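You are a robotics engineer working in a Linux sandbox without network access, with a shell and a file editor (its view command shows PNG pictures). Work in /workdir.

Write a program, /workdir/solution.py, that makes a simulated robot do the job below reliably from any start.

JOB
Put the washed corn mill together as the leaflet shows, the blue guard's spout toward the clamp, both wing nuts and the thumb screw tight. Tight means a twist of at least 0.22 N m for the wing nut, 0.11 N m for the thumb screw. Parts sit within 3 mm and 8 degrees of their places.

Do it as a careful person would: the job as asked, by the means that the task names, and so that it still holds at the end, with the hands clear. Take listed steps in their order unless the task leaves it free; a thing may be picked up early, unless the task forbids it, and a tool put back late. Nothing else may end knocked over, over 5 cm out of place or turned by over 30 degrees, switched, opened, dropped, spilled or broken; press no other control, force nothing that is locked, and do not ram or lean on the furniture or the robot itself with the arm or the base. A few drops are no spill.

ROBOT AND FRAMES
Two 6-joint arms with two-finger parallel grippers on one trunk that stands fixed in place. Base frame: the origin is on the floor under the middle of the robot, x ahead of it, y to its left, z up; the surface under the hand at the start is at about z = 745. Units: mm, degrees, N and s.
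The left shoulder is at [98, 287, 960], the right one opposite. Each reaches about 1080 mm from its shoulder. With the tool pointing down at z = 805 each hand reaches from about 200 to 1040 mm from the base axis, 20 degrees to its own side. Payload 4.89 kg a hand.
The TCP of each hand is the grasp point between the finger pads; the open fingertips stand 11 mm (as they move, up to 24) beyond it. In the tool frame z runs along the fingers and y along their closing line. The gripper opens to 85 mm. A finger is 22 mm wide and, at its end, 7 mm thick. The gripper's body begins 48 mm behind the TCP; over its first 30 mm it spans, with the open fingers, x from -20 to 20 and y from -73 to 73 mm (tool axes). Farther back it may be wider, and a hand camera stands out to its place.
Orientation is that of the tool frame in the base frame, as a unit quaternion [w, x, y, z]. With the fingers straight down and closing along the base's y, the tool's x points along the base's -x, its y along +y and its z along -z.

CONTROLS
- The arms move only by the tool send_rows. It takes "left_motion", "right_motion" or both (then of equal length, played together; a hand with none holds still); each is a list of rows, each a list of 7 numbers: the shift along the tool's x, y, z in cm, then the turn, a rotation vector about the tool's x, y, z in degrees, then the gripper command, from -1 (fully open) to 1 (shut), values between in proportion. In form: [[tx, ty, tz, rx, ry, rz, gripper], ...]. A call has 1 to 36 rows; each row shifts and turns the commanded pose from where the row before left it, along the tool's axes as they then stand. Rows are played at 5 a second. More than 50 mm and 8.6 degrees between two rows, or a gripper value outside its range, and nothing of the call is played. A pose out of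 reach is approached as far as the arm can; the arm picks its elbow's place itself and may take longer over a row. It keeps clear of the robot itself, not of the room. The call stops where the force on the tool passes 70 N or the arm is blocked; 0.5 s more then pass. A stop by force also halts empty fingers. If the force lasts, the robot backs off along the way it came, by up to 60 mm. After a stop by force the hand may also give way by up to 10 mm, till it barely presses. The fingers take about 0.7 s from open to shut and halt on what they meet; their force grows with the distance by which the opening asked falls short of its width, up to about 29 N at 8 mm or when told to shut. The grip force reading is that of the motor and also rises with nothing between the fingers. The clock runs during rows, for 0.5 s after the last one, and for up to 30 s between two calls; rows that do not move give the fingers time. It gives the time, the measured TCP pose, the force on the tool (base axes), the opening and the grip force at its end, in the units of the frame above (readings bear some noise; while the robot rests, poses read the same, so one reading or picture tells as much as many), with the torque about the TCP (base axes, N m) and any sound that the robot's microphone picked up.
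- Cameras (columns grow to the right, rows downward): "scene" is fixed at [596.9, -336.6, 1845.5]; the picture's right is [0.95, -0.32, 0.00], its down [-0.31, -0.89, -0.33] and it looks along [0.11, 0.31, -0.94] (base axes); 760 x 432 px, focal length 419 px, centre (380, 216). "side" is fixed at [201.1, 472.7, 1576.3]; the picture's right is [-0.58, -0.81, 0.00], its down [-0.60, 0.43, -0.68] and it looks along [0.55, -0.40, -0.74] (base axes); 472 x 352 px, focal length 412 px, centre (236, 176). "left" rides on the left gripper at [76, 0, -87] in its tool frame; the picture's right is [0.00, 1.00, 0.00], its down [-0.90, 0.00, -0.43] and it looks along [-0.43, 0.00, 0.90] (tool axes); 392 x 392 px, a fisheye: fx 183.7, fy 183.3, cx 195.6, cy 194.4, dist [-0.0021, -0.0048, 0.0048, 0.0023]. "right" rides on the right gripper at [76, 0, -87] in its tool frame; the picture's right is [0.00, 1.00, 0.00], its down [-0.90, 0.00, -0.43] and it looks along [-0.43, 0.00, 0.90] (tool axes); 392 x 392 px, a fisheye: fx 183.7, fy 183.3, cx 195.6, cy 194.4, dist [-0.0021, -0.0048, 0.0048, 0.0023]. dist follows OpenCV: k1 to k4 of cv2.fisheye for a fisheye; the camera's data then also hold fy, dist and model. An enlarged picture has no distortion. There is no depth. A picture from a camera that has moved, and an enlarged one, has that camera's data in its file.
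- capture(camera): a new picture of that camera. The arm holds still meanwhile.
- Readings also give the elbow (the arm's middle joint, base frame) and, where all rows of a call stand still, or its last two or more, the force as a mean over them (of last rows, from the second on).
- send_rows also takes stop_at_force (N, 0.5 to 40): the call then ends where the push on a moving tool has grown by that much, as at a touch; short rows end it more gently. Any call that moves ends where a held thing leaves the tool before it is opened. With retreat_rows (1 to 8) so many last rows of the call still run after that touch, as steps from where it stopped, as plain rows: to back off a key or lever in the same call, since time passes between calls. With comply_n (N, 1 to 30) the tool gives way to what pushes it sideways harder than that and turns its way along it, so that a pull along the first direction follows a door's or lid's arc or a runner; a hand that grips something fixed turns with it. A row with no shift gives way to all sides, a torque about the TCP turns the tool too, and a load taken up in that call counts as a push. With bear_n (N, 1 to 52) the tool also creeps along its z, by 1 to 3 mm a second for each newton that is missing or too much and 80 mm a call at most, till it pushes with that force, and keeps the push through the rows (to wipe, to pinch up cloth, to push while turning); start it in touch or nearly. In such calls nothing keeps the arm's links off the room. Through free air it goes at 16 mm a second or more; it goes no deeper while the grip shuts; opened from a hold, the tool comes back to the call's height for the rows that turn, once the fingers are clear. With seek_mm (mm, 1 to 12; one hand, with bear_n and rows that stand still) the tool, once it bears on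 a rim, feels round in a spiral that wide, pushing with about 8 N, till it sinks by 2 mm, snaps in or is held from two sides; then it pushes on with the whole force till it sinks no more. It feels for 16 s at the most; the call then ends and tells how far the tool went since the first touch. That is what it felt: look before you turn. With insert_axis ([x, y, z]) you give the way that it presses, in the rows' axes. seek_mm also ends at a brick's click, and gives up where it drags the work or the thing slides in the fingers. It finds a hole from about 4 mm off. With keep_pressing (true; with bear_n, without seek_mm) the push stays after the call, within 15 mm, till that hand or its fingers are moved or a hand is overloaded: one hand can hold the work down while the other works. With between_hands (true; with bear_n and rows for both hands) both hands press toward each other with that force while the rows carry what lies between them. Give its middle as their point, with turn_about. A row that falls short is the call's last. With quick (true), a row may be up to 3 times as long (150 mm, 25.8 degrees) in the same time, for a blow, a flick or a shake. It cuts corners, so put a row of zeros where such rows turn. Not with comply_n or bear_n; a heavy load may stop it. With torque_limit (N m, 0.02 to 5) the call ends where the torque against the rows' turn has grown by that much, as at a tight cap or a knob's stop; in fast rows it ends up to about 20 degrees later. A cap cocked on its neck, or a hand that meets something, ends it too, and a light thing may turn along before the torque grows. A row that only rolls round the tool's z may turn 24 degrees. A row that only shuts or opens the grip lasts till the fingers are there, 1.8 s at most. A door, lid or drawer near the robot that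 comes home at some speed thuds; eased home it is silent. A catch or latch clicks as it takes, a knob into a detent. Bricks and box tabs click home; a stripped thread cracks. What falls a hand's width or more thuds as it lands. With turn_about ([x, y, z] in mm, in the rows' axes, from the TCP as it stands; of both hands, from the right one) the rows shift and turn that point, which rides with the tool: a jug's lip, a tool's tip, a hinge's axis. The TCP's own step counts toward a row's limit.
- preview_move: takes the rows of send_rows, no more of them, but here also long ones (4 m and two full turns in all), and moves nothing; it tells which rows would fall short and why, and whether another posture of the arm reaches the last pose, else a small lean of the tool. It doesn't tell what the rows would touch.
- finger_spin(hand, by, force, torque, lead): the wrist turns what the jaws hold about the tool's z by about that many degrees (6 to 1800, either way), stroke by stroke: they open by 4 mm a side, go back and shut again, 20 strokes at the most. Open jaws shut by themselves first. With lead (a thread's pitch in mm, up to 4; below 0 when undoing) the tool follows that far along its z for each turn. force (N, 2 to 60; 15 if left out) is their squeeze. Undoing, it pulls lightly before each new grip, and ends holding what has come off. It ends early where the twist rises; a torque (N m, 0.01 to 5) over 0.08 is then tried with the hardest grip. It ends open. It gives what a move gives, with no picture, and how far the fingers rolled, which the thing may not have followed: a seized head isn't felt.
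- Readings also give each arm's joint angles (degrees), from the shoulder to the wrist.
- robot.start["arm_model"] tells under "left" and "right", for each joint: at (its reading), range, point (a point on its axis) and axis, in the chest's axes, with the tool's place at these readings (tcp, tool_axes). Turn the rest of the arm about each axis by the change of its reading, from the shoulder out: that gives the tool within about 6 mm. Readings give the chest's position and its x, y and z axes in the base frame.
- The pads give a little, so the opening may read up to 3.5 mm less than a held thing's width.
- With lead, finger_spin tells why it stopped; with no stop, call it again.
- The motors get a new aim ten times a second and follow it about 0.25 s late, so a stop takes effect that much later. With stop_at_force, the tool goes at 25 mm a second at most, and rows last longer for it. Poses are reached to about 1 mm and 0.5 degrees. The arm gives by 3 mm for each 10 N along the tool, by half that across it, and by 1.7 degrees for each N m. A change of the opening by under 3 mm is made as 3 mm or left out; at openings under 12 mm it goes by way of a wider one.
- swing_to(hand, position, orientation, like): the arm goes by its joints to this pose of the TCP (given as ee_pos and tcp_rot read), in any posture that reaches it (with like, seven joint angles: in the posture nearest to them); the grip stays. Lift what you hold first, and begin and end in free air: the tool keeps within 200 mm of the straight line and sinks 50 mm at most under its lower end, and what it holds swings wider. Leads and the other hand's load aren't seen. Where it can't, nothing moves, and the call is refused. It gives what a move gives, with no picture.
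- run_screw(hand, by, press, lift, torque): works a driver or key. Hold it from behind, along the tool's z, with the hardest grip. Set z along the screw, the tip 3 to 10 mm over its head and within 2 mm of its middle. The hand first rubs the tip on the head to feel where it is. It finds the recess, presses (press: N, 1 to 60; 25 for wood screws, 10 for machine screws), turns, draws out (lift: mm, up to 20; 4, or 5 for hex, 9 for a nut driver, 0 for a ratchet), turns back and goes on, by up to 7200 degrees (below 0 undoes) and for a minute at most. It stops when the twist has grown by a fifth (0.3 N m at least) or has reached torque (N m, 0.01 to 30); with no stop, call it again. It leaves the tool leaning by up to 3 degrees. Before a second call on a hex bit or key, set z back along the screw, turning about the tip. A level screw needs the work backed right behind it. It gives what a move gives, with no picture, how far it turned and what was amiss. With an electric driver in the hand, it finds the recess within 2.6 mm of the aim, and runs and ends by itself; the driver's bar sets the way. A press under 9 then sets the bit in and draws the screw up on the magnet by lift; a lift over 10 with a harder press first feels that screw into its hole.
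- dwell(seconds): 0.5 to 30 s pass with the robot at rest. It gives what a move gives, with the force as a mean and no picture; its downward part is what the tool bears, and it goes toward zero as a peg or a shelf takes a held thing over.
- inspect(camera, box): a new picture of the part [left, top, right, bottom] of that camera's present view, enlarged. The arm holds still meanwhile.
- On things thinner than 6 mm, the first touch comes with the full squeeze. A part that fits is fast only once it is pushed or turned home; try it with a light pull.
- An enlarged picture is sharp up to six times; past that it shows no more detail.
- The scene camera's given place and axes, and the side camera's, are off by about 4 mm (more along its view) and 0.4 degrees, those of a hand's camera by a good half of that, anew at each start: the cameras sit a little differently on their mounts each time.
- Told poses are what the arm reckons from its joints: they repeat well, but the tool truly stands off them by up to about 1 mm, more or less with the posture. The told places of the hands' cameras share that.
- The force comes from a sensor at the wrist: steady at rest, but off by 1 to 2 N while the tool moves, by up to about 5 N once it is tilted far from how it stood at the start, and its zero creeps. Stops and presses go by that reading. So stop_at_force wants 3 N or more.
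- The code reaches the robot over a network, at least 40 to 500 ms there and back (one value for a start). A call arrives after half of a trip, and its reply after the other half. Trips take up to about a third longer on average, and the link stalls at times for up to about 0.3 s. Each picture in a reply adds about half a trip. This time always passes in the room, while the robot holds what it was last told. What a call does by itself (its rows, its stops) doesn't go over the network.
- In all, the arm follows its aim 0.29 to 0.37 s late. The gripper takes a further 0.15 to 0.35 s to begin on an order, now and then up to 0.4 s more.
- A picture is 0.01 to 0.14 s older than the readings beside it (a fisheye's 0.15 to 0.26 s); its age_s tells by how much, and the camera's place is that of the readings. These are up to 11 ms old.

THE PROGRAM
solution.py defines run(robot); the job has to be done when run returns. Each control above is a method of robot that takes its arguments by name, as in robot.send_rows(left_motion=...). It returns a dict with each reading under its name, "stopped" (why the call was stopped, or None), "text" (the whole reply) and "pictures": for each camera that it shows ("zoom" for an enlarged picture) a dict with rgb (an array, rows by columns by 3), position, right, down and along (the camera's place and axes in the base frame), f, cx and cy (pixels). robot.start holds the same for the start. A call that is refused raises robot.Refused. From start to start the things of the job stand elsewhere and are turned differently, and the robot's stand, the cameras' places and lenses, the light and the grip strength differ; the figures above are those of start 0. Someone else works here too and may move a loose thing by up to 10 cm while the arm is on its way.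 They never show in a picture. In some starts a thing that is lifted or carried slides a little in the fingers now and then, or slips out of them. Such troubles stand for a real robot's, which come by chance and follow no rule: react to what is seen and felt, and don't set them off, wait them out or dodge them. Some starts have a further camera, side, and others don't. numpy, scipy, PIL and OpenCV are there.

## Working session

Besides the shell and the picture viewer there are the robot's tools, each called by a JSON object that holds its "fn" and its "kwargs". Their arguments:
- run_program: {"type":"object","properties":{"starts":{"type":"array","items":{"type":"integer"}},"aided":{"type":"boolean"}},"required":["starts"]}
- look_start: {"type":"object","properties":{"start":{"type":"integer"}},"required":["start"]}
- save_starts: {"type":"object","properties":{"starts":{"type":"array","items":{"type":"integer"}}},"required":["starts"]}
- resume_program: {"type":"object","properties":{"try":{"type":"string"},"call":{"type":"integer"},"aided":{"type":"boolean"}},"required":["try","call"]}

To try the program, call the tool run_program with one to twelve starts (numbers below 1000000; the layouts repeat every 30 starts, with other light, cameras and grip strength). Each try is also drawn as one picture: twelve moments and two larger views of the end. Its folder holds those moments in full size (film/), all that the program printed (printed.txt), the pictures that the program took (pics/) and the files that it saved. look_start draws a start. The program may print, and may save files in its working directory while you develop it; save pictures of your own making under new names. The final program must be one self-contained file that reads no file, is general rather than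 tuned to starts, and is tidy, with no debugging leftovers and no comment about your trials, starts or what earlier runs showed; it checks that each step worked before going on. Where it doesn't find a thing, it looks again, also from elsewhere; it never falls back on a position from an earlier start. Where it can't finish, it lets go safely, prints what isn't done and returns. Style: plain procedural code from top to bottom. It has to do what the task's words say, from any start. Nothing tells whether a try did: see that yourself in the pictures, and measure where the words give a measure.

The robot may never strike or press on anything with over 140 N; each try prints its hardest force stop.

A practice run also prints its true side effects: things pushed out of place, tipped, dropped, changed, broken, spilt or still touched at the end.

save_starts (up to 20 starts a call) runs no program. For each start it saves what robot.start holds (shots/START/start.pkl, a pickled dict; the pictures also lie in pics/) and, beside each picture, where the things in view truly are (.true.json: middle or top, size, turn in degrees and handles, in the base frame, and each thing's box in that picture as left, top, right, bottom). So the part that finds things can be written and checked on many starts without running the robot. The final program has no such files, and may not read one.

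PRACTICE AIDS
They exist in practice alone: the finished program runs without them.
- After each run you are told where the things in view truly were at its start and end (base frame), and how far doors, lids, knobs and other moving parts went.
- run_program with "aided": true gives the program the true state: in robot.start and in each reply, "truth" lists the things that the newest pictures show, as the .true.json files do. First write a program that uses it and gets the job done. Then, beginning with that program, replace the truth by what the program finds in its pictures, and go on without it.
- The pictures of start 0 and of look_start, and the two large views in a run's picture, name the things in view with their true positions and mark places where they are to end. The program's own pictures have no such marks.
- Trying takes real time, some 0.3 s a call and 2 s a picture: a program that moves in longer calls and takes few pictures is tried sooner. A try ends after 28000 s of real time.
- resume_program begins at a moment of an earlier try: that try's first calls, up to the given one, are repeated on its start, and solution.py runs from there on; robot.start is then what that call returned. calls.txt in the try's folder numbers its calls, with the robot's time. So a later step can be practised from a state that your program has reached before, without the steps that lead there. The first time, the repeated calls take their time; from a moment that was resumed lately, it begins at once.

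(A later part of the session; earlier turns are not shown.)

```bash
cd /workdir && cat src/30_fit.py src/40_arm.py
```

```text
# ---------------------------------------------------------------- fitting models to pictures


def camera_of(view):
    """Pose of a picture's camera, with the mount's measured correction."""
    return view["told"] @ STATE["mount"][view["camera"]]


def make_view(picture, camera):
    rot = np.array([picture["right"], picture["down"], picture["along"]], float).T
    told = pose(picture["position"], Rotation.from_matrix(rot).as_matrix())
    tone = cv2.GaussianBlur(np.log(picture["rgb"].astype(np.float32) + 25), (0, 0), 0.8)
    return dict(camera=camera, told=told, f=picture["f"], c=np.array([picture["cx"], picture["cy"]]) - 0.5,
                rgb=picture["rgb"], tone=tone, cover=np.zeros((0, 3)), fingers=None)


def project(view, points):
    local = carry(inv(camera_of(view)), points)
    return local[..., :2] / np.maximum(local[..., 2:], 1) * view["f"] + view["c"]


def in_picture(view, pixels, margin=3):
    size = np.array(view["rgb"].shape[1::-1])
    return np.all((pixels > margin) & (pixels < size - 1 - margin), -1)


def unhidden(points, blockers, eye, target, cell):
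    """Which points the eye sees past the blockers (surface points less than a cell apart)."""
    frame = inv(pose(eye) @ swing(Z, target - eye))
    scale = np.linalg.norm(target - eye) / cell
    p, b = carry(frame, points), carry(frame, blockers)
    b = b[b[:, 2] > 5]
    spot = p[:, :2] / p[:, 2:] * scale
    low = spot.min(0) - 2
    spot = (spot - low).astype(int)
    cells = np.floor(b[:, :2] / b[:, 2:] * scale - low).astype(int)
    depth = np.full(np.minimum(spot.max(0) + 3, 1500), 1e6, np.float32)
    inside = np.all((cells >= 0) & (cells < depth.shape), 1)
    np.minimum.at(depth, tuple(cells[inside].T), b[inside, 2].astype(np.float32))
    depth = cv2.dilate(depth, np.ones((3, 3)))
    return p[:, 2] < depth[tuple(np.minimum(spot, np.array(depth.shape) - 1).T)] + 1.2 * cell


def past_fingers(points, eye, tool, width):
    """Which points the eye sees past the fingers and palm of a hand."""
    half = hand_boxes(width)[:5]
    low = np.concatenate([half[:, 0:6:2], half[:, [0, 3, 4]] * [1, -1, 1]])
    high = np.concatenate([half[:, 1:6:2], half[:, [1, 2, 5]] * [1, -1, 1]])
    start = carry(inv(tool), eye)
    ray = (carry(inv(tool), points) - start)[:, None] + 1e-9
    a, b = (low - start) / ray, (high - start) / ray
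    enter, leave = np.minimum(a, b).max(-1), np.maximum(a, b).min(-1)
    return ~np.any((enter < leave) & (enter < 1) & (leave > 0), 1)


def outline(model, eye):
    """Indices of the model's edge points that an eye at this place in its frame sees."""
    ray = eye - model["at"]
    front1, front2 = (np.einsum("ij,ij->i", ray, model[n]) > 0 for n in ("n1", "n2"))
    k = np.flatnonzero(np.where(model["sharp"], front1 | front2, front1 != front2))
    k = k[np.abs(np.sum(unit(ray[k]) * model["along"][k], 1)) < 0.94]
    return k[unhidden(model["at"][k], model["skin"], eye, model["middle"], model["step"])]


def seen_edges(model, T, view):
    """The part's edge points that fall in a picture and that nothing known covers."""
    eye = camera_of(view)[:3, 3]
    k = outline(model, carry(inv(T), eye))
    k = k[in_picture(view, project(view, carry(T, model["at"][k])))]
    if len(k) and view["fingers"]:
        k = k[past_fingers(carry(T, model["at"][k]), eye, *view["fingers"])]
    if len(k) and len(view["cover"]):
        k = k[unhidden(carry(T, model["at"][k]), view["cover"], eye, carry(T, model["middle"]), 2.0)]
    return k


def edge_offsets(model, T, view, k, reach):
    """For each edge point: how far (mm) the best picture edge lies to its side, and how clear it is."""
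    points = carry(T, model["at"][k])
    ray = points - camera_of(view)[:3, 3]
    along = model["along"][k] @ T[:3, :3].T
    side = unit(np.cross(along, ray))
    pixel = project(view, points)
    tangent = unit(project(view, points + 0.1 * along) - pixel)
    normal = tangent[:, ::-1] * [-1, 1]
    gain = np.sum((project(view, points + 0.1 * side) - pixel) * normal, 1) / 0.1
    n = int(np.clip(2 * reach * np.median(np.abs(gain)), 3, 40)) + 2
    steps = np.arange(-n, n + 1)
    grid = pixel[:, None] + steps[:, None] * normal[:, None]
    lines = [cv2.remap(view["tone"], (grid + d * tangent[:, None]).astype(np.float32), None,
                       cv2.INTER_LINEAR, borderMode=cv2.BORDER_REPLICATE) for d in (-2.5, 0, 2.5)]
    line = sum(lines) / 3
    slope = np.linalg.norm(line[:, 2:] - line[:, :-2], axis=-1)
    slant = np.linalg.norm(lines[2] - lines[0], axis=-1)[:, 2:-2] * 0.4
    before, here, after = slope[:, :-2], slope[:, 1:-1], slope[:, 2:]
    clear = np.clip((here - 1.5 * slant - 0.03) / 0.09, 0, 1) * ((here >= before) & (here > after))
    exact = steps[2:-2] + np.clip(0.5 * (before - after) / np.minimum(before - 2 * here + after, -1e-6), -1, 1)
    offset = exact / gain[:, None]
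    spread = np.maximum(reach, 1.0 / np.abs(gain))[:, None]
    merit = clear * np.exp(-0.5 * (offset / spread) ** 2)
    best = np.arange(len(k)), np.argmax(merit * (1 + np.minimum(here, 0.5)), 1)
    return points, side, offset[best], merit[best]


def agreement(model, T, views, reach=0.3):
    """Length (mm) of the part's edges that the pictures confirm, and its share of those in view."""
    found = total = 0
    for view in views:
        k = seen_edges(model, T, view)
        if len(k):
            found += edge_offsets(model, T, view, k, reach)[3].sum()
            total += len(k)
    return found * 1.2 * model["step"], found / max(total, 1)


def robust_step(J, gap, weight, reach):
    """Weighted least squares that pays little heed to gaps which don't fit the rest."""
    w = weight
    for _ in range(4):
        move = np.linalg.solve(J.T @ (J * w[:, None]) + 0.05 * np.eye(J.shape[1]), J.T @ (w * gap))
        w = weight / (1 + ((gap - J @ move) / (0.5 * reach)) ** 2)
    return move


def refine(model, T, views, reaches=(2, 1.4, 1, 0.7, 0.5, 0.4, 0.3), free=np.eye(6)):
    """Moves a part till its edges lie on those of the pictures.

    free: columns are the allowed motions (shift, then turn about its middle) in base axes."""
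    for round_, reach in enumerate(reaches):
        if round_ % 3 == 0:
            seen = [seen_edges(model, T, view) for view in views]
        middle = carry(T, model["middle"])
        rows, gaps, weights = [np.zeros((0, 6))], [[]], [[]]
        for view, k in zip(views, seen):
            if len(k):
                points, side, offset, merit = edge_offsets(model, T, view, k, reach)
                rows.append(np.c_[side, np.cross(points - middle, side) / model["radius"]])
                gaps.append(offset)
                weights.append(merit ** 0.5)
        move = free @ robust_step(np.concatenate(rows) @ free, np.concatenate(gaps), np.concatenate(weights), reach)
        T = pose(move[:3]) @ about(middle, spin(move[3:] / model["radius"])) @ T
    return T
# ---------------------------------------------------------------- the arms

HANDS = {"left": 1, "right": -1}
DOWN = pose(rot=np.diag([-1.0, 1.0, -1.0]))
UPPER_ARM, FOREARM, SIDE_STEP, WRIST_LINK, TOOL_LENGTH = 425, 392, 134, 100, 242
OPEN = 85.2


def shoulder(hand):
    return np.array([60.0, 420 * HANDS[hand], 960])


def nearer_hand(point):
    return "left" if point[1] > 0 else "right"


def joints(hand, T):
    """Pan, lift, elbow, and the tool's pitch, lean and roll (degrees) for tool poses."""
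    wrist = T[..., :3, 3] - TOOL_LENGTH * T[..., :3, 2] - shoulder(hand)
    out = np.sqrt(np.maximum(wrist[..., 0] ** 2 + wrist[..., 1] ** 2 - SIDE_STEP ** 2, 1))
    pan = np.arctan2(wrist[..., 1], wrist[..., 0]) + HANDS[hand] * np.arctan2(SIDE_STEP, out)
    M = spin(-pan[..., None] * Z) @ T @ DOWN
    pitch = np.arctan2(M[..., 0, 2], M[..., 2, 2])
    r, z = out - WRIST_LINK * np.cos(pitch), wrist[..., 2] + WRIST_LINK * np.sin(pitch)
    elbow = np.arccos(np.clip((r * r + z * z - UPPER_ARM ** 2 - FOREARM ** 2) / (2 * UPPER_ARM * FOREARM), -1, 1))
    lift = np.arctan2(r, z) - np.arctan2(FOREARM * np.sin(elbow), UPPER_ARM + FOREARM * np.cos(elbow))
    lean, roll = -np.arcsin(np.clip(M[..., 1, 2], -1, 1)), np.arctan2(M[..., 1, 0], M[..., 1, 1])
    return np.degrees(np.stack([pan, lift, elbow, pitch, lean, roll], -1))


def slack(hand, T):
    """Degrees left to the nearest joint limit or singular posture; below 0 a pose is out of reach."""
    _, lift, elbow, pitch, lean, roll = np.moveaxis(joints(hand, T), -1, 0)
    return np.min([elbow - 15, 150 - elbow, 166 - abs(roll), 68 - abs(lean), lift + elbow - pitch + 55,
                   255 - lift - elbow + pitch], 0)


def arm_at(hand, q):
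    """Tool pose for joint angles, and points along the forearm and wrist."""
    pan, (lift, elbow, pitch) = turn(Z, q[0]), np.radians(q[1:4])
    upper = UPPER_ARM * np.array([np.sin(lift), 0, np.cos(lift)])
    fore = FOREARM * np.array([np.sin(lift + elbow), 0, np.cos(lift + elbow)])
    inner = upper + fore - HANDS[hand] * SIDE_STEP * Y
    wrist = inner + WRIST_LINK * np.array([np.cos(pitch), 0, -np.sin(pitch)])
    links = shoulder(hand) + carry(pan, [upper + fore / 3, upper + fore * 2 / 3, upper + fore, inner, wrist])
    return pose(links[-1]) @ pan @ turn(Y, q[3]) @ turn(X, q[4]) @ turn(Z, q[5]) @ DOWN @ shift(z=TOOL_LENGTH), links


def tool_of(hand):
    w, x, y, z = STATE["now"][hand + "_tcp_rot"]
    return pose(STATE["now"][hand + "_ee_pos"], Rotation.from_quat([x, y, z, w]).as_matrix())


def opening_of(hand):
    return STATE["now"][hand + "_opening"]


def finger_tip(width):
    """How far the finger tips stand beyond the TCP at an opening."""
    return np.sqrt(57.15 ** 2 - (width / 2 - 5) ** 2) - 32.85


# ---------------------------------------------------------------- keeping clear of things


def hand_boxes(width):
    """The half of the gripper with y > 0, in the tool frame: x, y and z ranges, and a safety margin."""
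    y, tip = width / 2, finger_tip(width)
    return np.array([(-11, 11, y, y + 7, tip - 38, tip, 0), (-7.5, 7.5, y + 7, y + 13, tip - 46, tip - 7, 0.5),
                     (-19.5, 19.5, y / 2 + 3, y + 13, -60, tip - 39, 1), (-13.5, 13.5, y, y + 31, -70, tip - 43, 2),
                     (-20, 20, 0, 42, -100, -48, 1), (-14, 14, 0, 67, -105, -62, 3),
                     (-54, 38, 0, 15, -125, -82, 4), (-38, 38, 0, 38, -TOOL_LENGTH, -99, 4),
                     (38, 99, 0, 15, -127, -82, 5)], float)


def floor_under(points):
    """Height of the mat, or else of the table, under points."""
    local = carry(inv(STATE["bench"]), points)
    on_mat = np.all(np.abs(local[..., :2]) < MAT_HALF + 1, -1)
    return STATE["bench"][2, 3] - MAT_THICK * ~on_mat


def placed(thing, density):
    return carry(thing["pose"], thing["model"][density])


def obstacles(skip=(), near=None):
    """Points on all that stands on the bench, set closely round the place near."""
    things = [t for t in STATE["furniture"] + STATE["things"]
              if t["pose"] is not None and not t["hand"] and not any(t is s for s in skip)]
    points = [placed(t, "rough") for t in things]
    if near is not None:
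        fine = np.concatenate([placed(t, "hull") for t in things])
        points.append(fine[np.linalg.norm(fine - near, axis=1) < 48])
    return np.concatenate(points)


def headroom(T, width, load=None):
    """Least height (mm) of the hand and a load (points in the tool frame) over the bench."""
    boxes = hand_boxes(width)
    corners = np.where(np.indices((2, 2, 2)).reshape(3, 8, 1).T, boxes[:, None, 1:6:2], boxes[:, None, 0:6:2])
    corners = carry(T, np.concatenate([corners, corners * [1, -1, 1]], 1))
    least = np.min(corners[..., 2] - floor_under(corners) - boxes[:, 6:])
    return least if load is None else min(least, np.min(carry(T, load)[:, 2] - floor_under(carry(T, load))))


def clearance(hand, T, width, points, load=None):
    """Least gap (mm) between the points and the hand, its wrist and a load."""
    boxes = hand_boxes(width)
    low, high, margin = boxes[:, 0:6:2], boxes[:, 1:6:2], boxes[:, 6]
    links = arm_at(hand, joints(hand, T))[1]
    gaps = [np.min(links[:, 2] - floor_under(links)) - 70, cdist(links, points).min() - 70]
    local = (points - T[:3, 3]) @ T[:3, :3]
    local = local[np.einsum("ij,ij->i", local, local) < 290 ** 2].T.copy()
    if load is not None:
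        gaps.append(np.maximum(load.min(0)[:, None] - local, local - load.max(0)[:, None]).max(0).min(initial=25))
    local[1] = np.abs(local[1])
    local = local[:, np.all((local > low.min(0)[:, None] - 25) & (local < high.max(0)[:, None] + 25), 0)]
    for a, b, m in zip(low[..., None], high[..., None], margin):
        gaps.append(np.maximum(a - local, local - b).max(0).min(initial=25) - m)
    return min(gaps)


def room(hand, T, points):
    """Least gap to bench and points of the hand as it now is, with what it holds, at a pose."""
    width, load = opening_of(hand), load_of(hand)
    return min(headroom(T, width, load), clearance(hand, T, width, points, load))


def held_by(hand):
    return next((t for t in STATE["things"] if t["hand"] == hand), None)


def load_of(hand):
    thing = held_by(hand)
    return None if thing is None else carry(thing["grip"], thing["model"]["rough"])


# ---------------------------------------------------------------- moving


def note(reply):
    """Keeps a reply's readings. What is held rides with its hand; what slipped out lies somewhere below."""
    STATE["now"] = reply
    for thing in STATE["things"]:
        if thing["hand"]:
            thing["pose"] = tool_of(thing["hand"]) @ thing["grip"]
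            if opening_of(thing["hand"]) < max(thing["width"] / 2 - 2, 0.6):
                lose(thing)
    return reply


def lose(thing):
    points = placed(thing, "rough")
    thing.update(hand=None, pose=shift(z=np.max(floor_under(points) - points[:, 2])) @ thing["pose"])


def play(hand, poses, **options):
    """Runs the commanded pose through poses, one row each; tells whether it got to the end."""
    for k in range(0, len(poses), 36):
        way = np.array([STATE["aim"][hand], *poses[k:k + 36]])
        steps = inv(way[:-1]) @ way[1:]
        rows = np.c_[steps[:, :3, 3] / 10, np.degrees(rotvec(steps)), np.full(len(steps), STATE["grip"][hand])]
        reply = note(STATE["robot"].send_rows(**{hand + "_motion": rows.round(5).tolist()}, **options))
        STATE["aim"][hand] = tool_of(hand) if reply["stopped"] else way[-1]
        if reply["stopped"]:
            return False
    return True


def trim(hand):
    """In free air, draws the reckoned commanded pose toward the measured one, whose joints stick a little."""
    aim, tool = STATE["aim"][hand], tool_of(hand)
    off = tool[:3, 3] - aim[:3, 3]
    STATE["aim"][hand] = pose(off * (0.3 if np.linalg.norm(off) < 1.2 else 0.9)) @ aim @ spin(0.6 * rotvec(inv(aim) @ tool))


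def rest(hand, rows=2, **options):
    return note(STATE["robot"].send_rows(**{hand + "_motion": [[0] * 6 + [STATE["grip"][hand]]] * rows}, **options))


def set_fingers(hand, width):
    grip = float(np.clip(1 - width / OPEN * 2, -1, 1))
    if grip != STATE["grip"][hand]:
        STATE["grip"][hand] = grip
        rest(hand, 1)


def straight(A, B, step=45.0):
    """Poses on the straight way from A to B, no more than a row apart."""
    way, turning = B[:3, 3] - A[:3, 3], rotvec(inv(A) @ B)
    n = int(max(np.linalg.norm(way) / step, np.degrees(np.linalg.norm(turning)) / 8)) + 1
    share = np.arange(1, n + 1)[:, None] / n
    return list(pose(share * way) @ A @ spin(share * turning))


def by_joints(hand, A, B):
    """Poses on the way from A to B that turns all joints evenly, no more than a row apart."""
    a, b = joints(hand, A), joints(hand, B)
    fine = np.array([arm_at(hand, a + (b - a) * s)[0] for s in np.linspace(0, 1, 13)])
    steps = inv(fine[:-1]) @ fine[1:]
    rows = np.maximum(np.linalg.norm(steps[:, :3, 3], axis=1) / 45, np.degrees(np.linalg.norm(rotvec(steps), axis=1)) / 8)
    n = int(12 * rows.max()) + 1
    return [arm_at(hand, a + (b - a) * k / n)[0] for k in range(1, n + 1)]


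def glide(hand, goal, step=45.0, **options):
    return play(hand, straight(STATE["aim"][hand], goal, step), **options)


def raised(hand, T, height):
    """The pose lifted to a height, and drawn toward the shoulder as far as its reach needs."""
    T = shift(z=max(height - T[2, 3], 0)) @ T
    inward = unit((shoulder(hand) - T[:3, 3]) * [1, 1, 0])
    tries = pose(np.arange(0, 300, 10)[:, None] * inward) @ T
    return tries[np.argmax(slack(hand, tries) > 0)]


def route(hand, goal):
    """The lowest clear way to a goal, or None."""
    start, points = STATE["aim"][hand], obstacles()
    ends = [(T[:3, 3], room(hand, T, points)) for T in (start, goal)]

    def clear(T):
        needed = min(10, *[gap - 2.5 + 0.05 * np.linalg.norm(T[:3, 3] - at) for at, gap in ends])
        return room(hand, T, points) > needed

    for height in min(start[2, 3], goal[2, 3]) + np.array([0, 30, 60, 100, 150, 200, 260, 330, 420]):
        up, over = raised(hand, start, height), raised(hand, goal, height)
        way = [start, *straight(start, up), *by_joints(hand, up, over), *straight(over, goal)]
        way = [B for A, B in zip(way, way[1:]) if not np.allclose(A, B, atol=0.01)] or [goal]
        checks = [T for A, B in zip([start] + way, way) for T in straight(A, B, 15)]
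        if slack(hand, np.array(checks)).min() > -3 and all(clear(T) for T in checks):
            return way
    return None


def travel(hand, goal):
    """Takes the hand to a goal by a clear way, with the other hand out of the way."""
    park("right" if hand == "left" else "left")
    way = route(hand, goal)
    STATE["parked"].discard(hand)
    if way is None or not play(hand, way + [goal]):
        return False
    trim(hand)
    return True


def park(hand):
    if hand not in STATE["parked"]:
        way = route(hand, pose((480, 560 * HANDS[hand], 1020)) @ DOWN)
        if way is not None and play(hand, way):
            STATE["parked"].add(hand)
```

```bash
cd /workdir && cat src/50_look.py src/55_find.py src/60_handle.py
```

```text
# ---------------------------------------------------------------- looking

FLAT, SHIFTS, SIDEWAYS = np.eye(6)[:, [0, 1, 2, 5]], np.eye(6)[:, :3], np.eye(6)[:, :2]
CLOSING_IN = (3, 2, 1.4, 1, 0.7, 0.5, 0.4, 0.3)
SEEN = 0.4  # the share of a thing's edges that a picture has to confirm


def middle_of(thing):
    return carry(thing["pose"], thing["model"]["middle"])


def pieces_of(thing):
    return thing.get("pieces", [thing])


def tilt_of(T):
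    return angle(T[..., :3, 2], Z)


def picture(hand, point, size):
    """An enlarged picture, size mm across, of a place from where the hand is."""
    tool, lens, load = tool_of(hand), STATE["fisheye"][hand], held_by(hand)
    ray = carry(inv(tool @ STATE["lens"][hand]), point)
    half = np.clip(np.arctan2(size / 2, np.linalg.norm(ray)) * lens["f"], 32, 130)
    middle = unit(ray[:2]) * np.radians(angle(ray, Z)) * lens["f"] + (lens["cx"], lens["cy"])
    middle = np.clip(middle, half, np.array(lens["rgb"].shape[1::-1]) - half - 1)
    reply = STATE["robot"].inspect(camera=hand, box=[int(v) for v in (*(middle - half), *(middle + half))])
    shot = dict(reply["pictures"]["zoom"], position=(tool @ STATE["lens"][hand])[:3, 3])
    return dict(make_view(shot, hand), load=load, fingers=(tool, opening_of(hand)),
                carried=np.zeros((0, 3)) if load is None else placed(load, "hull"))


def covered(views, thing):
    """The views, with all else that is known to stand near the thing as cover."""
    others = [t for t in STATE["things"] if t["pose"] is not None and not t["hand"]
              and not any(t is piece for piece in pieces_of(thing))]
    near = [placed(t, "hull") for t in others if np.linalg.norm(middle_of(t) - middle_of(thing))
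            < t["model"]["radius"] + thing["model"]["radius"] + 120]
    return [dict(v, cover=np.concatenate([*near, v["carried"][:0 if v["load"] is thing else None]]))
            for v in views]


def aimed(hand, eye, target, roll=0.0):
    """Tool pose that puts the camera at eye, with the target well beside the fingers."""
    T = turn(Z, heading(target - shoulder(hand)) + roll) @ DOWN
    T = swing(carry(T, unit(Z - 0.2 * X)), target - eye) @ T
    return pose(eye - carry(T, STATE["lens"][hand][:3, 3])) @ T


def viewpoints(hand, thing, count, facing=None, rolls=(0,)):
    """Tool poses that show a thing well from different sides; the tool keeps its facing where it can."""
    middle, lens = middle_of(thing), STATE["lens"][hand]
    sides = [turn(Z, a)[:3, :3] @ turn(Y, s)[:3, 2] for s, step in ((8, 120), (25, 45), (42, 30))
             for a in range(0, 360, step)]
    eyes = [middle + (140 + 1.5 * thing["model"]["radius"] + more) * side for side in sides for more in (0, 70)]
    poses = [aimed(hand, eye, middle, roll) for eye in eyes for roll in rolls]
    if facing is not None:
        poses += [pose(eye - facing[:3, :3] @ lens[:3, 3], facing[:3, :3]) for eye in eyes]
    points, others, marks = obstacles(), obstacles(pieces_of(thing)), placed(thing, "rough")
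    others = others[np.linalg.norm(others - middle, axis=1) < 300]
    load = np.zeros((0, 3)) if load_of(hand) is None else load_of(hand)
    options = []
    for T in poses:
        eye = (T @ lens)[:3, 3]
        off_axis = angle(middle - eye, (T @ lens)[:3, 2])
        if off_axis < 38 and slack(hand, T) > 2 and room(hand, T, points) > 14:
            seen = (unhidden(marks, np.concatenate([others, carry(T, load)]), eye, middle, 7.0)
                    & past_fingers(marks, eye, T, opening_of(hand)))
            sight = 1.5 * seen.mean() - np.linalg.norm(eye - middle) / 700 - (off_axis / 70) ** 2
            options.append((T, unit(eye - middle), sight))
    chosen, last = [], tool_of(hand) if facing is None else facing
    for _ in range(min(count, len(options))):
        def worth(option):
            T, side, sight = option
            apart = min([angle(side, other) for _, other, _ in chosen] + [55]) / 55
            rolled = min([angle(T[:3, 1], other[:3, 1]) for other, _, _ in chosen] + [90]) / 90
            turning = np.linalg.norm(rotvec(inv(last) @ T))
            return sight + 0.7 * apart + (0.7 * rolled if len(rolls) > 1 else -0.2 * turning)
        chosen.append(max(options, key=worth))
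    return [T for T, _, _ in chosen]


def look_at(hand, thing, count=2, facing=None, rolls=(0,), spare=30):
    """Pictures of a thing from several sides."""
    spots, views = viewpoints(hand, thing, count, facing, rolls), []
    while spots:
        here = joints(hand, tool_of(hand))
        T = spots.pop(int(np.argmin([np.abs(joints(hand, T) - here).max() for T in spots])))
        if travel(hand, T):
            views.append(picture(hand, middle_of(thing), 2 * thing["model"]["radius"] + spare))
    return views


def patch(thing, point, radius):
    """What lies of a thing within a radius of a point in its frame."""
    model = thing["model"]

    def within(key, reach):
        return np.linalg.norm(model[key] - point, axis=1) < reach

    edges = {key: model[key][within("at", radius)] for key in ("at", "along", "n1", "n2", "sharp")}
    return dict(thing, pieces=[thing], model=dict(
        model, **edges, middle=np.array(point, float), radius=radius,
        skin=model["skin"][within("skin", radius + 60)], rough=model["rough"][within("rough", radius)]))


def track(thing, views, reaches=CLOSING_IN):
    """The thing's pose near where it is thought to be, and the share of its edges that confirm it."""
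    model, views = thing["model"], covered(views, thing)
    T = refine(model, thing["pose"], views, reaches)
    length, share = agreement(model, T, views)
    if tilt_of(T) < 6:
        level = refine(model, about(carry(T, model["middle"]), swing(T[:3, 2], Z)) @ T, views, reaches[-4:], FLAT)
        if agreement(model, level, views)[0] > 0.96 * length:
            T = level
    return T, share


def sight_pads(hand):
    """Pictures of the finger pads, which show roughly how the hand's camera sits."""
    pads = []
    for width in (34, OPEN):
        set_fingers(hand, width)
        rest(hand)
        for side in (0, 180):
            T = tool_of(hand) @ turn(Z, side) @ shift(0, opening_of(hand) / 2, finger_tip(opening_of(hand)))
            view = dict(picture(hand, carry(T, (0, 3, -14)), 55), fingers=None)
            pads.append((T, view, seen_edges(PAD, T, view)))

    def pads_seen(mount):
        STATE["mount"][hand] = mount
        return sum(edge_offsets(PAD, T, view, k, 0.5)[3].sum() for T, view, k in pads)

    STATE["mount"][hand] = max((shift(x, y) for x in np.arange(-6, 6.1, 0.75) for y in range(-6, 7)), key=pads_seen)
    STATE["pads"][hand] = [(PAD, T, view, 0) for T, view, _ in pads]


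def calibrate(hand, thing):
    """Measures how the hand's camera really sits, from the finger pads and from views of a thing."""
    views = covered(look_at(hand, thing, 4, rolls=(-100, -50, 0, 50, 100)), thing)
    T, share = track(thing, views)
    for reach in (1.5, 1.5, 1.2, 1.2, 1, 1, 0.8, 0.8, 0.6, 0.5, 0.4, 0.4):
        rows, gaps, weights, middle = [], [], [], carry(T, thing["model"]["middle"])
        for model, at, view, loose in STATE["pads"][hand] + [(thing["model"], T, view, 1) for view in views]:
            points, side, offset, merit = edge_offsets(model, at, view, seen_edges(model, at, view), reach)
            camera = camera_of(view)
            local = side @ camera[:3, :3]
            rows.append(np.c_[-local, -np.cross(carry(inv(camera), points), local) / 300,
                              loose * side, loose * np.cross(points - middle, side) / 50])
            gaps.append(offset)
            weights.append(merit ** 0.5 * 200 / max(len(merit), 200))
        move = robust_step(np.concatenate(rows), np.concatenate(gaps), np.concatenate(weights), reach)
        STATE["mount"][hand] = STATE["mount"][hand] @ pose(move[:3]) @ spin(move[3:6] / 300)
        T = pose(move[6:9]) @ about(middle, spin(move[9:] / 50)) @ T
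    thing["pose"] = T
    trace("mount", hand, STATE["mount"][hand][:3, 3], np.degrees(rotvec(STATE["mount"][hand])), T[:3, 3],
          np.array([agreement(m, at, [v])[1] for m, at, v, _ in STATE["pads"][hand]]), agreement(thing["model"], T, views)[1])
# ---------------------------------------------------------------- searching the bench

TILE = 270
TILES = [(x, y) for k, y in enumerate((420, 220, 20, -180, -380)) for x in (-150, 10, 170)[::(-1) ** k]]


def scan(point):
    """Two pictures of the bench round a point, from different sides."""
    hand, points, views = nearer_hand(point), obstacles(), []
    set_fingers(hand, OPEN)
    for side in sorted((-95, 95), key=lambda y: abs(point[1] + y - tool_of(hand)[1, 3])):
        poses = (aimed(hand, point + (-back, side, up), point) for back in range(30, 400, 40) for up in (330, 390))
        T = next((T for T in poses if slack(hand, T) > 3 and room(hand, T, points) > 16), None)
        if T is not None and travel(hand, T):
            views.append(picture(hand, point, TILE))
    return views
# ---------------------------------------------------------------- choosing a grasp

BACK_OFF, EASY = 45, 4.5


def grasps(thing):
    """Ways to pinch a thing as it lies: tool poses in its frame, the widths there, and costs."""
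    level = heading(np.cross(thing["pose"][2, :3], Z) + 1e-3 * X)
    pitches = turn(Y, np.arange(-180, 180, 15))
    holds, widths, costs = [], [], []
    for point, headings, width, depths, cost in thing["pinches"]:
        headings = level + np.arange(0, 180, 15) if headings is ANY_WAY else np.array(headings)
        lines = pose(point) @ turn(Z, np.r_[headings, headings + 180] - 90)
        for rank, depth in enumerate(depths):
            some = (lines[:, None] @ pitches @ DOWN @ shift(z=depth - finger_tip(width))).reshape(-1, 4, 4)
            some = some[tilt_of(thing["pose"] @ some) > 110]
            holds.append(some)
            widths += [width] * len(some)
            costs += [cost + 0.3 * rank] * len(some)
    return np.concatenate(holds), np.array(widths), np.array(costs)


def posture_cost(hand, T, way):
    """Low for a tool that points down, far from joint limits, at T and on its ways to and from there."""
    left = np.min([slack(hand, P) for P in (T, pose(way) @ T, T @ shift(z=-BACK_OFF))], 0)
    cost = (180 - tilt_of(T)) / 30 + 4 / (np.abs(left) + 3) + np.abs(joints(hand, T)[..., 5]) / 250
    return np.where(left > 0, cost, np.inf)


def finger_room(hand, T, width, others, own, way):
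    """Best gap for fingers that pinch at T, and how wide they open; way leads the closed hand off."""
    if headroom(T, width) < (0.5 if len(own) else -0.9):
        return -1, width
    closed = min(clearance(hand, pose(s * way) @ T, width, others) for s in (0, 0.3, 0.6, 1))
    best, points = (-1, width), np.concatenate([others, own])
    for spread in (22, 13, 7):
        wide = min(width + spread, OPEN)
        if best[0] < min(closed, spread / 2):
            gap = min(clearance(hand, T @ shift(z=-back), wide, points) for back in (0, 9, 25, BACK_OFF))
            best = max(best, (min(closed, gap, spread / 2), wide))
    return best


def plan_move(thing, goals, goal_costs, way, hands=tuple(HANDS), slant=100):
    """The best hand, grasp and goal for taking a thing to one of some poses, or None.

    way leads from a goal to where the thing is brought in from; slant limits the tool's lean there."""
    if thing["hand"]:
        hands, holds, widths, costs = [thing["hand"]], inv(thing["grip"])[None], [thing["width"]], 0
    else:
        holds, widths, costs = grasps(thing)
    picks, places = thing["pose"] @ holds, goals @ holds[:, None]
    total = np.full((len(hands), *places.shape[:2]), np.inf)
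    for h, hand in enumerate(hands):
        first = np.zeros(1) if thing["hand"] else costs + posture_cost(hand, picks, 30 * Z)
        i, j = np.nonzero(np.isfinite(first)[:, None] & (180 - tilt_of(places) < slant))
        rolled = np.abs(joints(hand, places[i, j])[:, 5] - joints(hand, picks)[i, 5])
        total[h, i, j] = first[i] + 1.5 * posture_cost(hand, places[i, j], way) + rolled / 300
    total += goal_costs
    known, clouds, best = {}, {}, None

    def fingers_at(hand, T, width, part, way):
        spot = carry(T, (0, 0, finger_tip(width) - 10))
        key, cell = (hand, width, T.round(1).tobytes()), (spot / 15).round().tobytes()
        if key not in known:
            if cell not in clouds:
                clouds[cell] = obstacles(pieces_of(thing), spot)
            own = carry(part, thing["model"]["hull"])
            own = np.concatenate([own[np.linalg.norm(own - spot, axis=1) < 48], carry(part, thing["model"]["rough"])])
            known[key] = finger_room(hand, T, width, clouds[cell], own[:0] if thing["hand"] else own, way)
        return known[key]

    for h, i, j in zip(*np.unravel_index(np.argsort(total, None), total.shape)):
        if total[h, i, j] >= (np.inf if best is None else best["cost"] - 0.5):
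            break
        gap, wide = (9, OPEN) if thing["hand"] else fingers_at(hands[h], picks[i], widths[i], thing["pose"], 30 * Z)
        if gap > 0.4:
            gap_there, wide_there = fingers_at(hands[h], places[i, j], widths[i], goals[j], way)
            cost = total[h, i, j] + 3 / (gap + 0.5) + 1 / (max(gap_there, 0) + 1)
            if gap_there > (-0.9 if thing["hand"] else 0.2) and (best is None or cost < best["cost"]):
                best = dict(hand=hands[h], hold=holds[i], width=widths[i], wide=wide, goal=goals[j],
                            wide_there=wide_there, cost=cost)
    return best


def alike(thing, T):
    """All poses in which a thing fits as it does at T."""
    poses = T @ turn(Z, np.arange(thing["fold"]) * 360 / thing["fold"])
    if thing["two_sided"]:
        poses = np.concatenate([poses, poses @ about(thing["model"]["middle"], turn(X, 180))])
    return poses
```

```bash
cd /workdir && cat src/65_move.py src/68_body.py src/70_steps.py; cat tools/x_aid.py tmp/e5.py tmp/e4lib.py tmp/e4.py
```

```text
# ---------------------------------------------------------------- picking up and setting down


def free_rests(thing):
    """Poses in which a thing could be set down on the mat, well clear of the rest."""
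    points, model = obstacles([thing]), thing["model"]
    grid = np.mgrid[-120:121:20, -400:401:20].reshape(2, -1).T
    spots = carry(STATE["bench"], np.c_[grid, np.zeros(len(grid))])
    merit = (np.minimum(KDTree(points[:, :2]).query(spots[:, :2])[0], 110)
             + np.minimum((MAT_HALF - np.abs(grid)).min(1), 60)
             + 0.5 * np.minimum(np.max([slack(hand, pose(spots + 30 * Z) @ DOWN) for hand in HANDS], 0), 40)
             - 0.06 * np.linalg.norm(spots - middle_of(thing), axis=1))
    rests = []
    for _ in range(3):
        spot = spots[np.argmax(merit)]
        merit[np.linalg.norm(spots - spot, axis=1) < 110] = -np.inf
        for attitude in thing["rests"]:
            T = attitude @ pose(-model["middle"])
            T = shift(z=-carry(T, model["hull"])[:, 2].min()) @ T
            rests += list(pose(spot) @ turn(Z, np.arange(0, 360, 30)) @ T)
    tree = KDTree(points)
    return np.array([T for T in rests if tree.query(carry(T, model["rough"]))[0].min() > 15
                     and floor_under(carry(T, model["rough"])).min() >= STATE["bench"][2, 3]]).reshape(-1, 4, 4)


def plan_relay(thing, onward, hands):
    """A move that sets the thing down so that onward(thing) finds a better way from there."""
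    rests, best = free_rests(thing), None
    costs = np.minimum(tilt_of(rests), 30) / 15
    for _ in range(10):
        plan = plan_move(thing, rests, costs, 25 * Z, hands) if len(rests) else None
        if plan is None:
            break
        after = onward(dict(thing, pose=plan["goal"], hand=None, pieces=[thing]), hands=tuple(HANDS))
        plan["cost"] += 40 if after is None else 2 * after["cost"]
        if best is None or plan["cost"] < best["cost"]:
            best = plan
        if after is not None and after["cost"] < EASY:
            break
        apart = np.linalg.norm(carry(rests - plan["goal"], thing["model"]["middle"]), axis=1)
        costs[(apart < 30) & (angle(rests[:, :3, 2], plan["goal"][:3, 2]) < 40)] += 3
    return best


def locate(thing, hand, facing=None):
    """Measures how a thing lies now, and searches for it if it isn't where it was."""
    set_fingers(hand, OPEN)
    for _ in range(3):
        views = look_at(hand, thing, 2, facing)
        T, share = track(thing, views)
        trace("locate", thing, views, T, share)
        if len(views) > 1 and share > SEEN:
            thing["pose"] = T
            return
        search(thing)
    raise RuntimeError(f"the {thing['name']} could not be made out")


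def in_hand(thing):
    """Measures how a held thing sits in the fingers; tells whether it could."""
    hand, model, start = thing["hand"], thing["model"], thing["pose"]
    views = covered([picture(hand, middle_of(thing), 2 * model["radius"] + 25)], thing)
    tool = tool_of(hand)
    motions = np.kron(np.eye(2), tool[:3, :3])

    def fit(T, free):
        T = refine(model, T, views, CLOSING_IN, motions[:, free])
        return (*agreement(model, T, views), T)

    best = fit(start, [0, 1, 3, 5])
    slid = [fit(start, [0, 1, 2, 3, 4, 5])]
    if max(best[1], slid[0][1]) < 0.5:
        pinch = tool @ shift(z=finger_tip(thing["width"]) - 6)
        moves = [turn(Y, a) for a in range(-60, 61, 6)] + [shift(x, 0, z) for x in (-8, -4, 0, 4, 8) for z in (-4, 4, 8)]
        starts = [pinch @ M @ inv(pinch) @ start for M in moves]
        starts += [start @ turn(Z, a) for a in range(15, 360, 15) if thing["name"] == "auger"]
        starts.sort(key=lambda T: -agreement(model, T, views, 1.0)[0])
        slid += [fit(T, [0, 1, 2, 3, 4, 5]) for T in starts[:6]]
    slid = max(slid, key=lambda result: result[0])
    trace("held", thing, views, best, slid)
    if slid[0] > 1.15 * best[0]:
        best = slid
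    if best[1] > SEEN:
        thing.update(pose=best[2], grip=inv(tool) @ best[2])
    return best[1] > SEEN


def let_go(hand, width):
    """Opens the fingers and draws them back."""
    if held_by(hand):
        held_by(hand)["hand"] = None
    set_fingers(hand, width)
    glide(hand, STATE["aim"][hand] @ shift(z=-BACK_OFF))


def pick(thing, plan, lift=30):
    """Pinches a thing and lifts it; tells whether it is in the hand."""
    hand, model = plan["hand"], thing["model"]
    set_fingers(hand, plan["wide"])
    if not travel(hand, thing["pose"] @ plan["hold"] @ shift(z=-BACK_OFF)):
        return False
    views = covered([picture(hand, middle_of(thing), 2 * model["radius"] + 30)], thing)
    T = refine(model, thing["pose"], views, CLOSING_IN, SIDEWAYS)
    trace("before", thing, views, T, agreement(model, T, views)[1])
    if agreement(model, T, views)[1] < 0.7 * SEEN:
        return False
    grasp = thing["pose"] @ plan["hold"]
    if glide(hand, grasp @ shift(z=-20)) and glide(hand, grasp, 5, stop_at_force=10):
        off = (inv(grasp) @ tool_of(hand))[:3, 3]
        set_fingers(hand, 0)
        trace("shut", hand, off, plan["width"])
        if -4.5 < opening_of(hand) - plan["width"] < 6 and opening_of(hand) > 0.6:
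            thing.update(hand=hand, width=plan["width"], grip=shift(-off[0], 0, -off[2]) @ inv(plan["hold"]))
            glide(hand, shift(z=lift) @ STATE["aim"][hand])
            return bool(thing["hand"])
    let_go(hand, plan["wide"])
    return False


def set_down(thing, plan):
    """Sets a held thing down on the mat."""
    hand, goal = plan["hand"], plan["goal"] @ inv(thing["grip"])
    if travel(hand, shift(z=25) @ goal) and glide(hand, shift(z=6) @ goal):
        glide(hand, shift(z=-0.5) @ goal, 2)
        let_go(hand, plan["wide_there"])


def fetch(thing, onward):
    """Gets a thing into a hand, setting it down on the way if need be, till onward(thing) has a plan."""
    def choose(hands):
        return onward(thing, hands=hands) or plan_relay(thing, onward, hands)

    for _ in range(8):
        if not thing["hand"]:
            plan = choose(tuple(HANDS))
            hand = nearer_hand(middle_of(thing)) if plan is None else plan["hand"]
            locate(thing, hand, None if plan is None else thing["pose"] @ plan["hold"])
            plan = choose((hand,))
            trace("plan", thing, plan)
            if plan is None or not pick(thing, plan):
                continue
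        plan = onward(thing, hands=None) if in_hand(thing) else None
        if plan is not None:
            return plan
        plan = plan_relay(thing, onward, None)
        if plan is not None:
            set_down(thing, plan)
    raise RuntimeError(f"no hold was found on the {thing['name']}")
# ---------------------------------------------------------------- standing the body where it can be worked on

HOPPER_ROOM = skin_of([box(60, 190, -50, 50, 10, 220)], 20)


def reach_over(hand, points):
    """Joint slack of a hand that points straight down at points."""
    return slack(hand, pose(points) @ turn(Z, heading(points - shoulder(hand))) @ DOWN)


def least_gap(tree, poses, points):
    return tree.query(carry(poses, points), distance_upper_bound=100)[0].min(-1).clip(0, 100)


def workable(poses, spare):
    """Which poses of the body let the hands turn its nuts and screw, and leave room for the hopper."""
    feet = carry(inv(STATE["bench"]) @ poses, [(0, 0, 0), (-86, 30, 0), (-86, -30, 0), (-135, 0, 0)])
    good = np.all(np.abs(feet[..., :2]) < MAT_HALF - [[26], [2], [2], [0]], (1, 2))
    for hand, spots in (("left", [(0, y, z) for y in STUDS for z in (140, 200)]),
                        ("right", [(0, 0, 240), (110, 0, 70)])):
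        good &= reach_over(hand, carry(poses, spots)).min(1) > spare
    fixed = KDTree(obstacles(STATE["things"]))
    good[good] = least_gap(fixed, poses[good], HOPPER_ROOM) > 14 + spare / 2
    return good


def plan_body(body):
    """A short clear way, as low as may be, to a workable pose of the body: the plan, and the height."""
    x, y, yaw = np.mgrid[-120:61:15, -200:201:20, 0:360:15].reshape(3, -1)
    goals = STATE["bench"] @ pose(np.c_[x, y, 0 * x]) @ turn(Z, yaw)
    goals = goals[workable(goals, 14)]
    others, points = KDTree(obstacles([body])), thin(body["model"]["rough"], 12)
    marks = [(0, 0, 0), (-140, 0, 0)]
    far = np.linalg.norm(carry(goals, marks) - carry(body["pose"], marks), axis=-1).sum(1)
    gaps = least_gap(others, goals, points)
    costs = far / 200 + 60 / (gaps + 1) + (carry(inv(STATE["bench"]), goals[:, :3, 3])[:, 0] / 120) ** 2
    order = np.argsort(costs)
    order = order[gaps[order] > 15]
    needed = min(least_gap(others, body["pose"], points) - 2, 14)
    for height in (0, 25, 50, 100):
        ways = ((k, np.array(straight(body["pose"], goals[k], 12))) for k in order[:400])
        clear = list(islice((k for k, way in ways if least_gap(others, shift(z=height) @ way, points).min() > needed), 12))
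        plan = plan_move(body, goals[clear], costs[clear], 12 * Z, slant=20) if clear else None
        if plan is not None:
            return plan, height
    raise RuntimeError("there is no room to stand the body")


def stand_body(body):
    """Shifts the body, just off the mat, if it stands out of reach or with its socket blocked."""
    for _ in range(5):
        if workable(body["pose"][None], 6)[0]:
            return
        plan, height = plan_body(body)
        hand = plan["hand"]
        trace("plan", body, plan)
        if pick(body, plan, height + 10):
            goal = plan["goal"] @ inv(body["grip"])
            if glide(hand, shift(z=height + 10) @ goal, 20) and body["hand"]:
                glide(hand, goal, 8)
            let_go(hand, plan["wide_there"])
        locate(body, hand, tool_of(hand))
    raise RuntimeError("the body could not be stood within reach")
# ---------------------------------------------------------------- fitting a part


def named(name):
    return [t for t in STATE["things"] if t["name"] == name]


def bring(thing, mate, seat, focus, lead, drop=0, slant=100):
    """Brings a part to just before its seat, a pose in the frame of its mate.

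    focus: a point on the mate, and a radius round it, by which the part is aimed. lead: how far
    before the seat the part is clear of all else. drop: how far before the seat it is let go."""
    def onward(part, hands):
        goal = mate["pose"] @ seat
        way = goal[:3, 2]
        return plan_move(part, alike(thing, pose(drop * way) @ goal), 0, (lead - drop + 12) * way, hands, slant)

    plan = fetch(thing, onward)
    hand, target = plan["hand"], patch(mate, *focus)
    variant = inv(mate["pose"] @ seat @ shift(z=drop)) @ plan["goal"]

    def tool_at(height):
        return target["pose"] @ seat @ shift(z=height) @ variant @ inv(thing["grip"])

    views = look_at(hand, target, 2, tool_at(lead + 12), spare=10)
    if not (thing["hand"] and travel(hand, tool_at(lead + 12))):
        return None
    views = covered(views + [picture(hand, middle_of(target), 2 * focus[1] + 10)], target)
    T = refine(target["model"], target["pose"], views, CLOSING_IN, FLAT if focus[1] > 30 else SHIFTS)
    trace("target", target, views, T, agreement(target["model"], T, views)[1])
    target["pose"] = T
    if not in_hand(thing):
        return None
    return dict(plan, tool_at=tool_at, seat=T @ seat, variant=variant)


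def height_of(thing, plan):
    return (inv(plan["seat"]) @ thing["pose"] @ inv(plan["variant"]))[2, 3]
# ---- practice harness
import pickle, time
np.set_printoptions(precision=2, suppress=True, linewidth=200)
STATE = {}
NAMES={'mill body':'body','auger':'auger','ring burr':'ring burr','hub burr':'hub burr','meal guard':'guard','thrust ring':'thrust ring','mill spring':'spring','thrust cup':'cup','spacer sleeve':'sleeve','mill yoke':'yoke','fibre washer':'washer','wing nut':'wing nut','mill hopper':'hopper'}
def show(T): return '%s yaw %.1f tilt %.1f'%(T[:3,3],heading(T[:3,0]),tilt_of(T))
def rd(h,tag=''):
    r=STATE['now'];print('   %.1f'%r['time'],tag,r[h+'_ee_pos'],'F',r[h+'_ft_force'],'M',r[h+'_wrist_torque'],'open',r[h+'_opening'],'|',(r['stopped'] or '')[:90])
def txt(): print('      TEXT',' / '.join(l for l in STATE['now']['text'].split('\n') if not l.startswith(('left_','right_','chest','time'))))
def diff(t,T,R=np.eye(3)): return '%s %s'%((carry(T,t['model']['middle'])-middle_of(t))@R,np.degrees(rotvec(T@inv(t['pose']))).round(1)@R)
def trace(tag,*a):
    t='%6.1f %-7s'%(STATE['now']['time'],tag)
    if tag in('locate','before','target','check'):
        th,V,T,s=a;print(t,th['name'],show(T),'moved',diff(th,T),'share %.2f'%s,len(V));snap(tag+' '+th['name'],V,[dict(th,pose=T,pieces=pieces_of(th),load=th)])
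    elif tag=='held':
        th,V,b,s=a;R=tool_of(th['hand'])[:3,:3];print(t,th['name'],'steady',diff(th,b[2],R),'%.0f %.2f'%b[:2],'| slid',diff(th,s[2],R),'%.0f %.2f'%s[:2]);snap(tag,V,[dict(th,pose=(s if s[0]>1.15*b[0] else b)[2],pieces=[th])],True)
    elif tag=='plan':
        th,p=a;print(t,th['name'],p and '%s pick %s place %s wide %.0f %.0f cost %.1f'%(p['hand'],show(th['pose']@p['hold']),show(p['goal']@p['hold']),p['wide'],p['wide_there'],p['cost']))
    elif tag=='shut': rd(a[0],'shut off %s want %.1f'%(a[1],a[2]))
    else: print(t,*a)
def begin_aided(robot):
    s=robot.start
    STATE.update(robot=Counted(robot),now=s,mount={h:np.eye(4) for h in HANDS},pads={},parked=set(),things=[],grip={h:-1.0 for h in HANDS},fisheye={h:s['pictures'][h] for h in HANDS})
    STATE['aim']={h:tool_of(h) for h in HANDS}
    STATE['lens']={h:inv(tool_of(h))@make_view(s['pictures'][h],h)['told'] for h in HANDS}
    for t in s['truth']:
        if t['name'] in NAMES:
            k=KINDS[NAMES[t['name']]];R=turn(Z,t['yaw'])
            if t['name']=='mill hopper':R=turn(X,91)
            if t['name']=='auger' and t['tilt']>45:R=turn(Z,t['yaw']-90)@turn(Y,90)
            STATE['things'].append(dict(k,name=NAMES[t['name']],hand=None,pose=pose(t['centre'])@R@pose(-k['model']['middle'])))
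    w=max([t for t in STATE['things'] if t['name']=='washer'],key=lambda t:t['pose'][1,3])
    B=STATE['bench']=pose([w['pose'][0,3]+110,w['pose'][1,3]-270,754])
    STATE['furniture']=[dict(model=m,pose=p,hand=None) for m,p in ((FIXTURES,B),(TRAY,B),(LEAFLET,B@shift(185,-25,-9)))]
def get(name,k=0): return [t for t in STATE['things'] if t['name']==name][k]
def snap(tag,views,things,held=False):
    ims=[]
    for v in views:
        im=v['rgb'].copy()
        for t in things:
            w=v if held else covered([v],t)[0];k=seen_edges(t['model'],t['pose'],w)
            if len(k):
                P,_,_,m=edge_offsets(t['model'],t['pose'],w,k,.3)
                for p,mm in zip(project(w,P)[::2],m[::2]): cv2.circle(im,(int(round(p[0]*16)),int(round(p[1]*16))),9,(0,255,0) if mm>.4 else (0,255,255),-1,cv2.LINE_AA,4)
        cv2.putText(im,'%.0f '%STATE['now']['time']+tag,(3,385),0,.45,(255,255,0),1);ims.append(im)
    for im in ims:
        STATE['n']=STATE.get('n',0)+1;cv2.imwrite('snap%03d.jpg'%STATE['n'],im[...,::-1])
class Counted:
    def __init__(s,robot,n=0): s.robot=robot;s.n=n;s.start=robot.start;s.Refused=robot.Refused;s.last=None
    def __getattr__(s,k):
        f=getattr(s.robot,k)
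        def call(**a): s.n+=1;s.last=k;return f(**a)
        return call
def checkpoint(name):
    R=STATE['robot']
    if R.last=='inspect': rest('left',1)
    S={k:v for k,v in STATE.items() if k not in('robot','now','furniture','things','last','pads')}
    S['things']=[{a:b for a,b in t.items() if a not in KINDS['body']} for t in STATE['things']];S['furn']=[t['pose'] for t in STATE['furniture']];S['calls']=R.n
    S['fisheye']={h:dict(v,rgb=np.zeros(v['rgb'].shape[:2]+(0,))) for h,v in S['fisheye'].items()}
    pickle.dump(S,open('cp_%s.pkl'%name,'wb'));print('CHECKPOINT',name,'call',R.n,'t',STATE['now']['time'])
def restore(robot):
    import base64
    S=pickle.loads(base64.b64decode(SAVED));STATE.update(S,robot=Counted(robot,S['calls']),now=robot.start,n=0)
    STATE['things']=[dict(KINDS[t['name']],**t) for t in S['things']]
    STATE['furniture']=[dict(model=m,pose=p,hand=None) for m,p in zip((FIXTURES,TRAY,LEAFLET),S['furn'])]
def run(robot):
    begin_aided(robot);t0=time.process_time()
    things=STATE['things'];STATE['things']=[];B=STATE['bench']
    STATE['furniture'].append(dict(model=make_model([box(-200,220,-450,480,0,146)],12),pose=B,hand=None))
    STATE['furniture'][2]['pose']=B@shift(175,-20,-9);STATE['furniture'].append(dict(model=LEAFLET,pose=B@shift(175,80,-9),hand=None))
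    for h in HANDS: park(h)
    scene=STATE['robot'].capture(camera='scene')['pictures']['scene']
    V=[]
    for xy in TILES:
        p=carry(B,(*xy,0));h=nearer_hand(p);W=scan(p)
        if h not in STATE['pads']: sight_pads(h)
        print(xy,h,[(np.round(v['told'][:3,3]-p).tolist()) for v in W],'%.0f %.0f'%(STATE['now']['time'],time.process_time()-t0));V+=W
    pickle.dump(dict(views=[{k:v for k,v in w.items() if k!='tone'} for w in V],scene=scene,mount=STATE['mount'],truth=robot.start['truth'],bench=B),open('scan.pkl','wb'))
def search(thing):
    h=nearer_hand(middle_of(thing));V=look_at(h,thing,2,spare=60)
    s=unit(np.cross(thing['pose'][:3,2],Z))
    T,share=max([track(dict(thing,pose=pose(s*d)@thing['pose']@turn(Z,a),pieces=[thing]),V) for d in range(-28,29,4) for a in ((0,90,180,270) if thing['name']=='auger' else (0,))],key=lambda r:r[1])
    print('search',show(T),share);thing['pose']=T
def rel(thing,p): return 'rel '+show(inv(p['seat']@p['variant'])@thing['pose'])
def put(thing,mate,seat,focus,lead,drop=0,slant=100,let=True,marks=()):
    print('=====',thing['name'],STATE['now']['time'])
    p=bring(thing,mate,seat,focus,lead,drop,slant);h=p['hand'];at=p['tool_at']
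    glide(h,at(lead+3));trim(h);rd(h,rel(thing,p))
    end=drop if drop else -1.5
    ok=glide(h,at(end),2,stop_at_force=6);rd(h,rel(thing,p))
    for k in range(2):
        if height_of(thing,p)>drop+2.5:
            ax=-(p['seat'][:3,2]@tool_of(h)[:3,:3])
            rest(h,2,bear_n=8,seek_mm=4,insert_axis=ax.round(4).tolist());STATE['aim'][h]=tool_of(h);rd(h,'seek '+rel(thing,p));txt()
    if let: release(thing,p)
    return p
def release(thing,p):
    h=p['hand'];let_go(h,p['wide_there']);thing['pose']=p['seat']@p['variant']
    V=look_at(h,thing,2,tool_of(h));T,s=track(thing,V);trace('check',thing,V,T,s);thing['pose']=T
    print('  RESULT',rel(thing,p),'in body',show(inv(get('body')['pose'])@thing['pose']))
def run(robot):
    begin_aided(robot)
    STATE['things'].append(dict(KINDS['thumb screw'],name='thumb screw',hand=None,pose=pose([929.7,-443,767])@turn(Z,28)@turn(Y,106)@turn(Z,90)))
    a=get('auger');b=get('body')
    for h in HANDS: calibrate(h,b)
    stand_body(b)
    checkpoint('auger')
    put(a,b,shift(z=3),((0,0,87),40),88,7)
    checkpoint('ring')
    put(get('ring burr'),b,shift(z=85),((0,0,87),40),54)
    checkpoint('hub')
    put(get('hub burr'),a,shift(z=91),((0,0,112),28),44)
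    checkpoint('guard')
    put(get('guard'),b,shift(z=85),((0,0,87),50),54)
    checkpoint('thrust')
    put(get('thrust ring'),a,shift(z=110),((0,0,122),20),25)
    checkpoint('spring')
    put(get('spring'),a,shift(z=116),((0,0,125),18),19)
    checkpoint('cup')
    put(get('cup'),a,shift(z=130),((0,0,130),15),5)
    checkpoint('sleeves')
```

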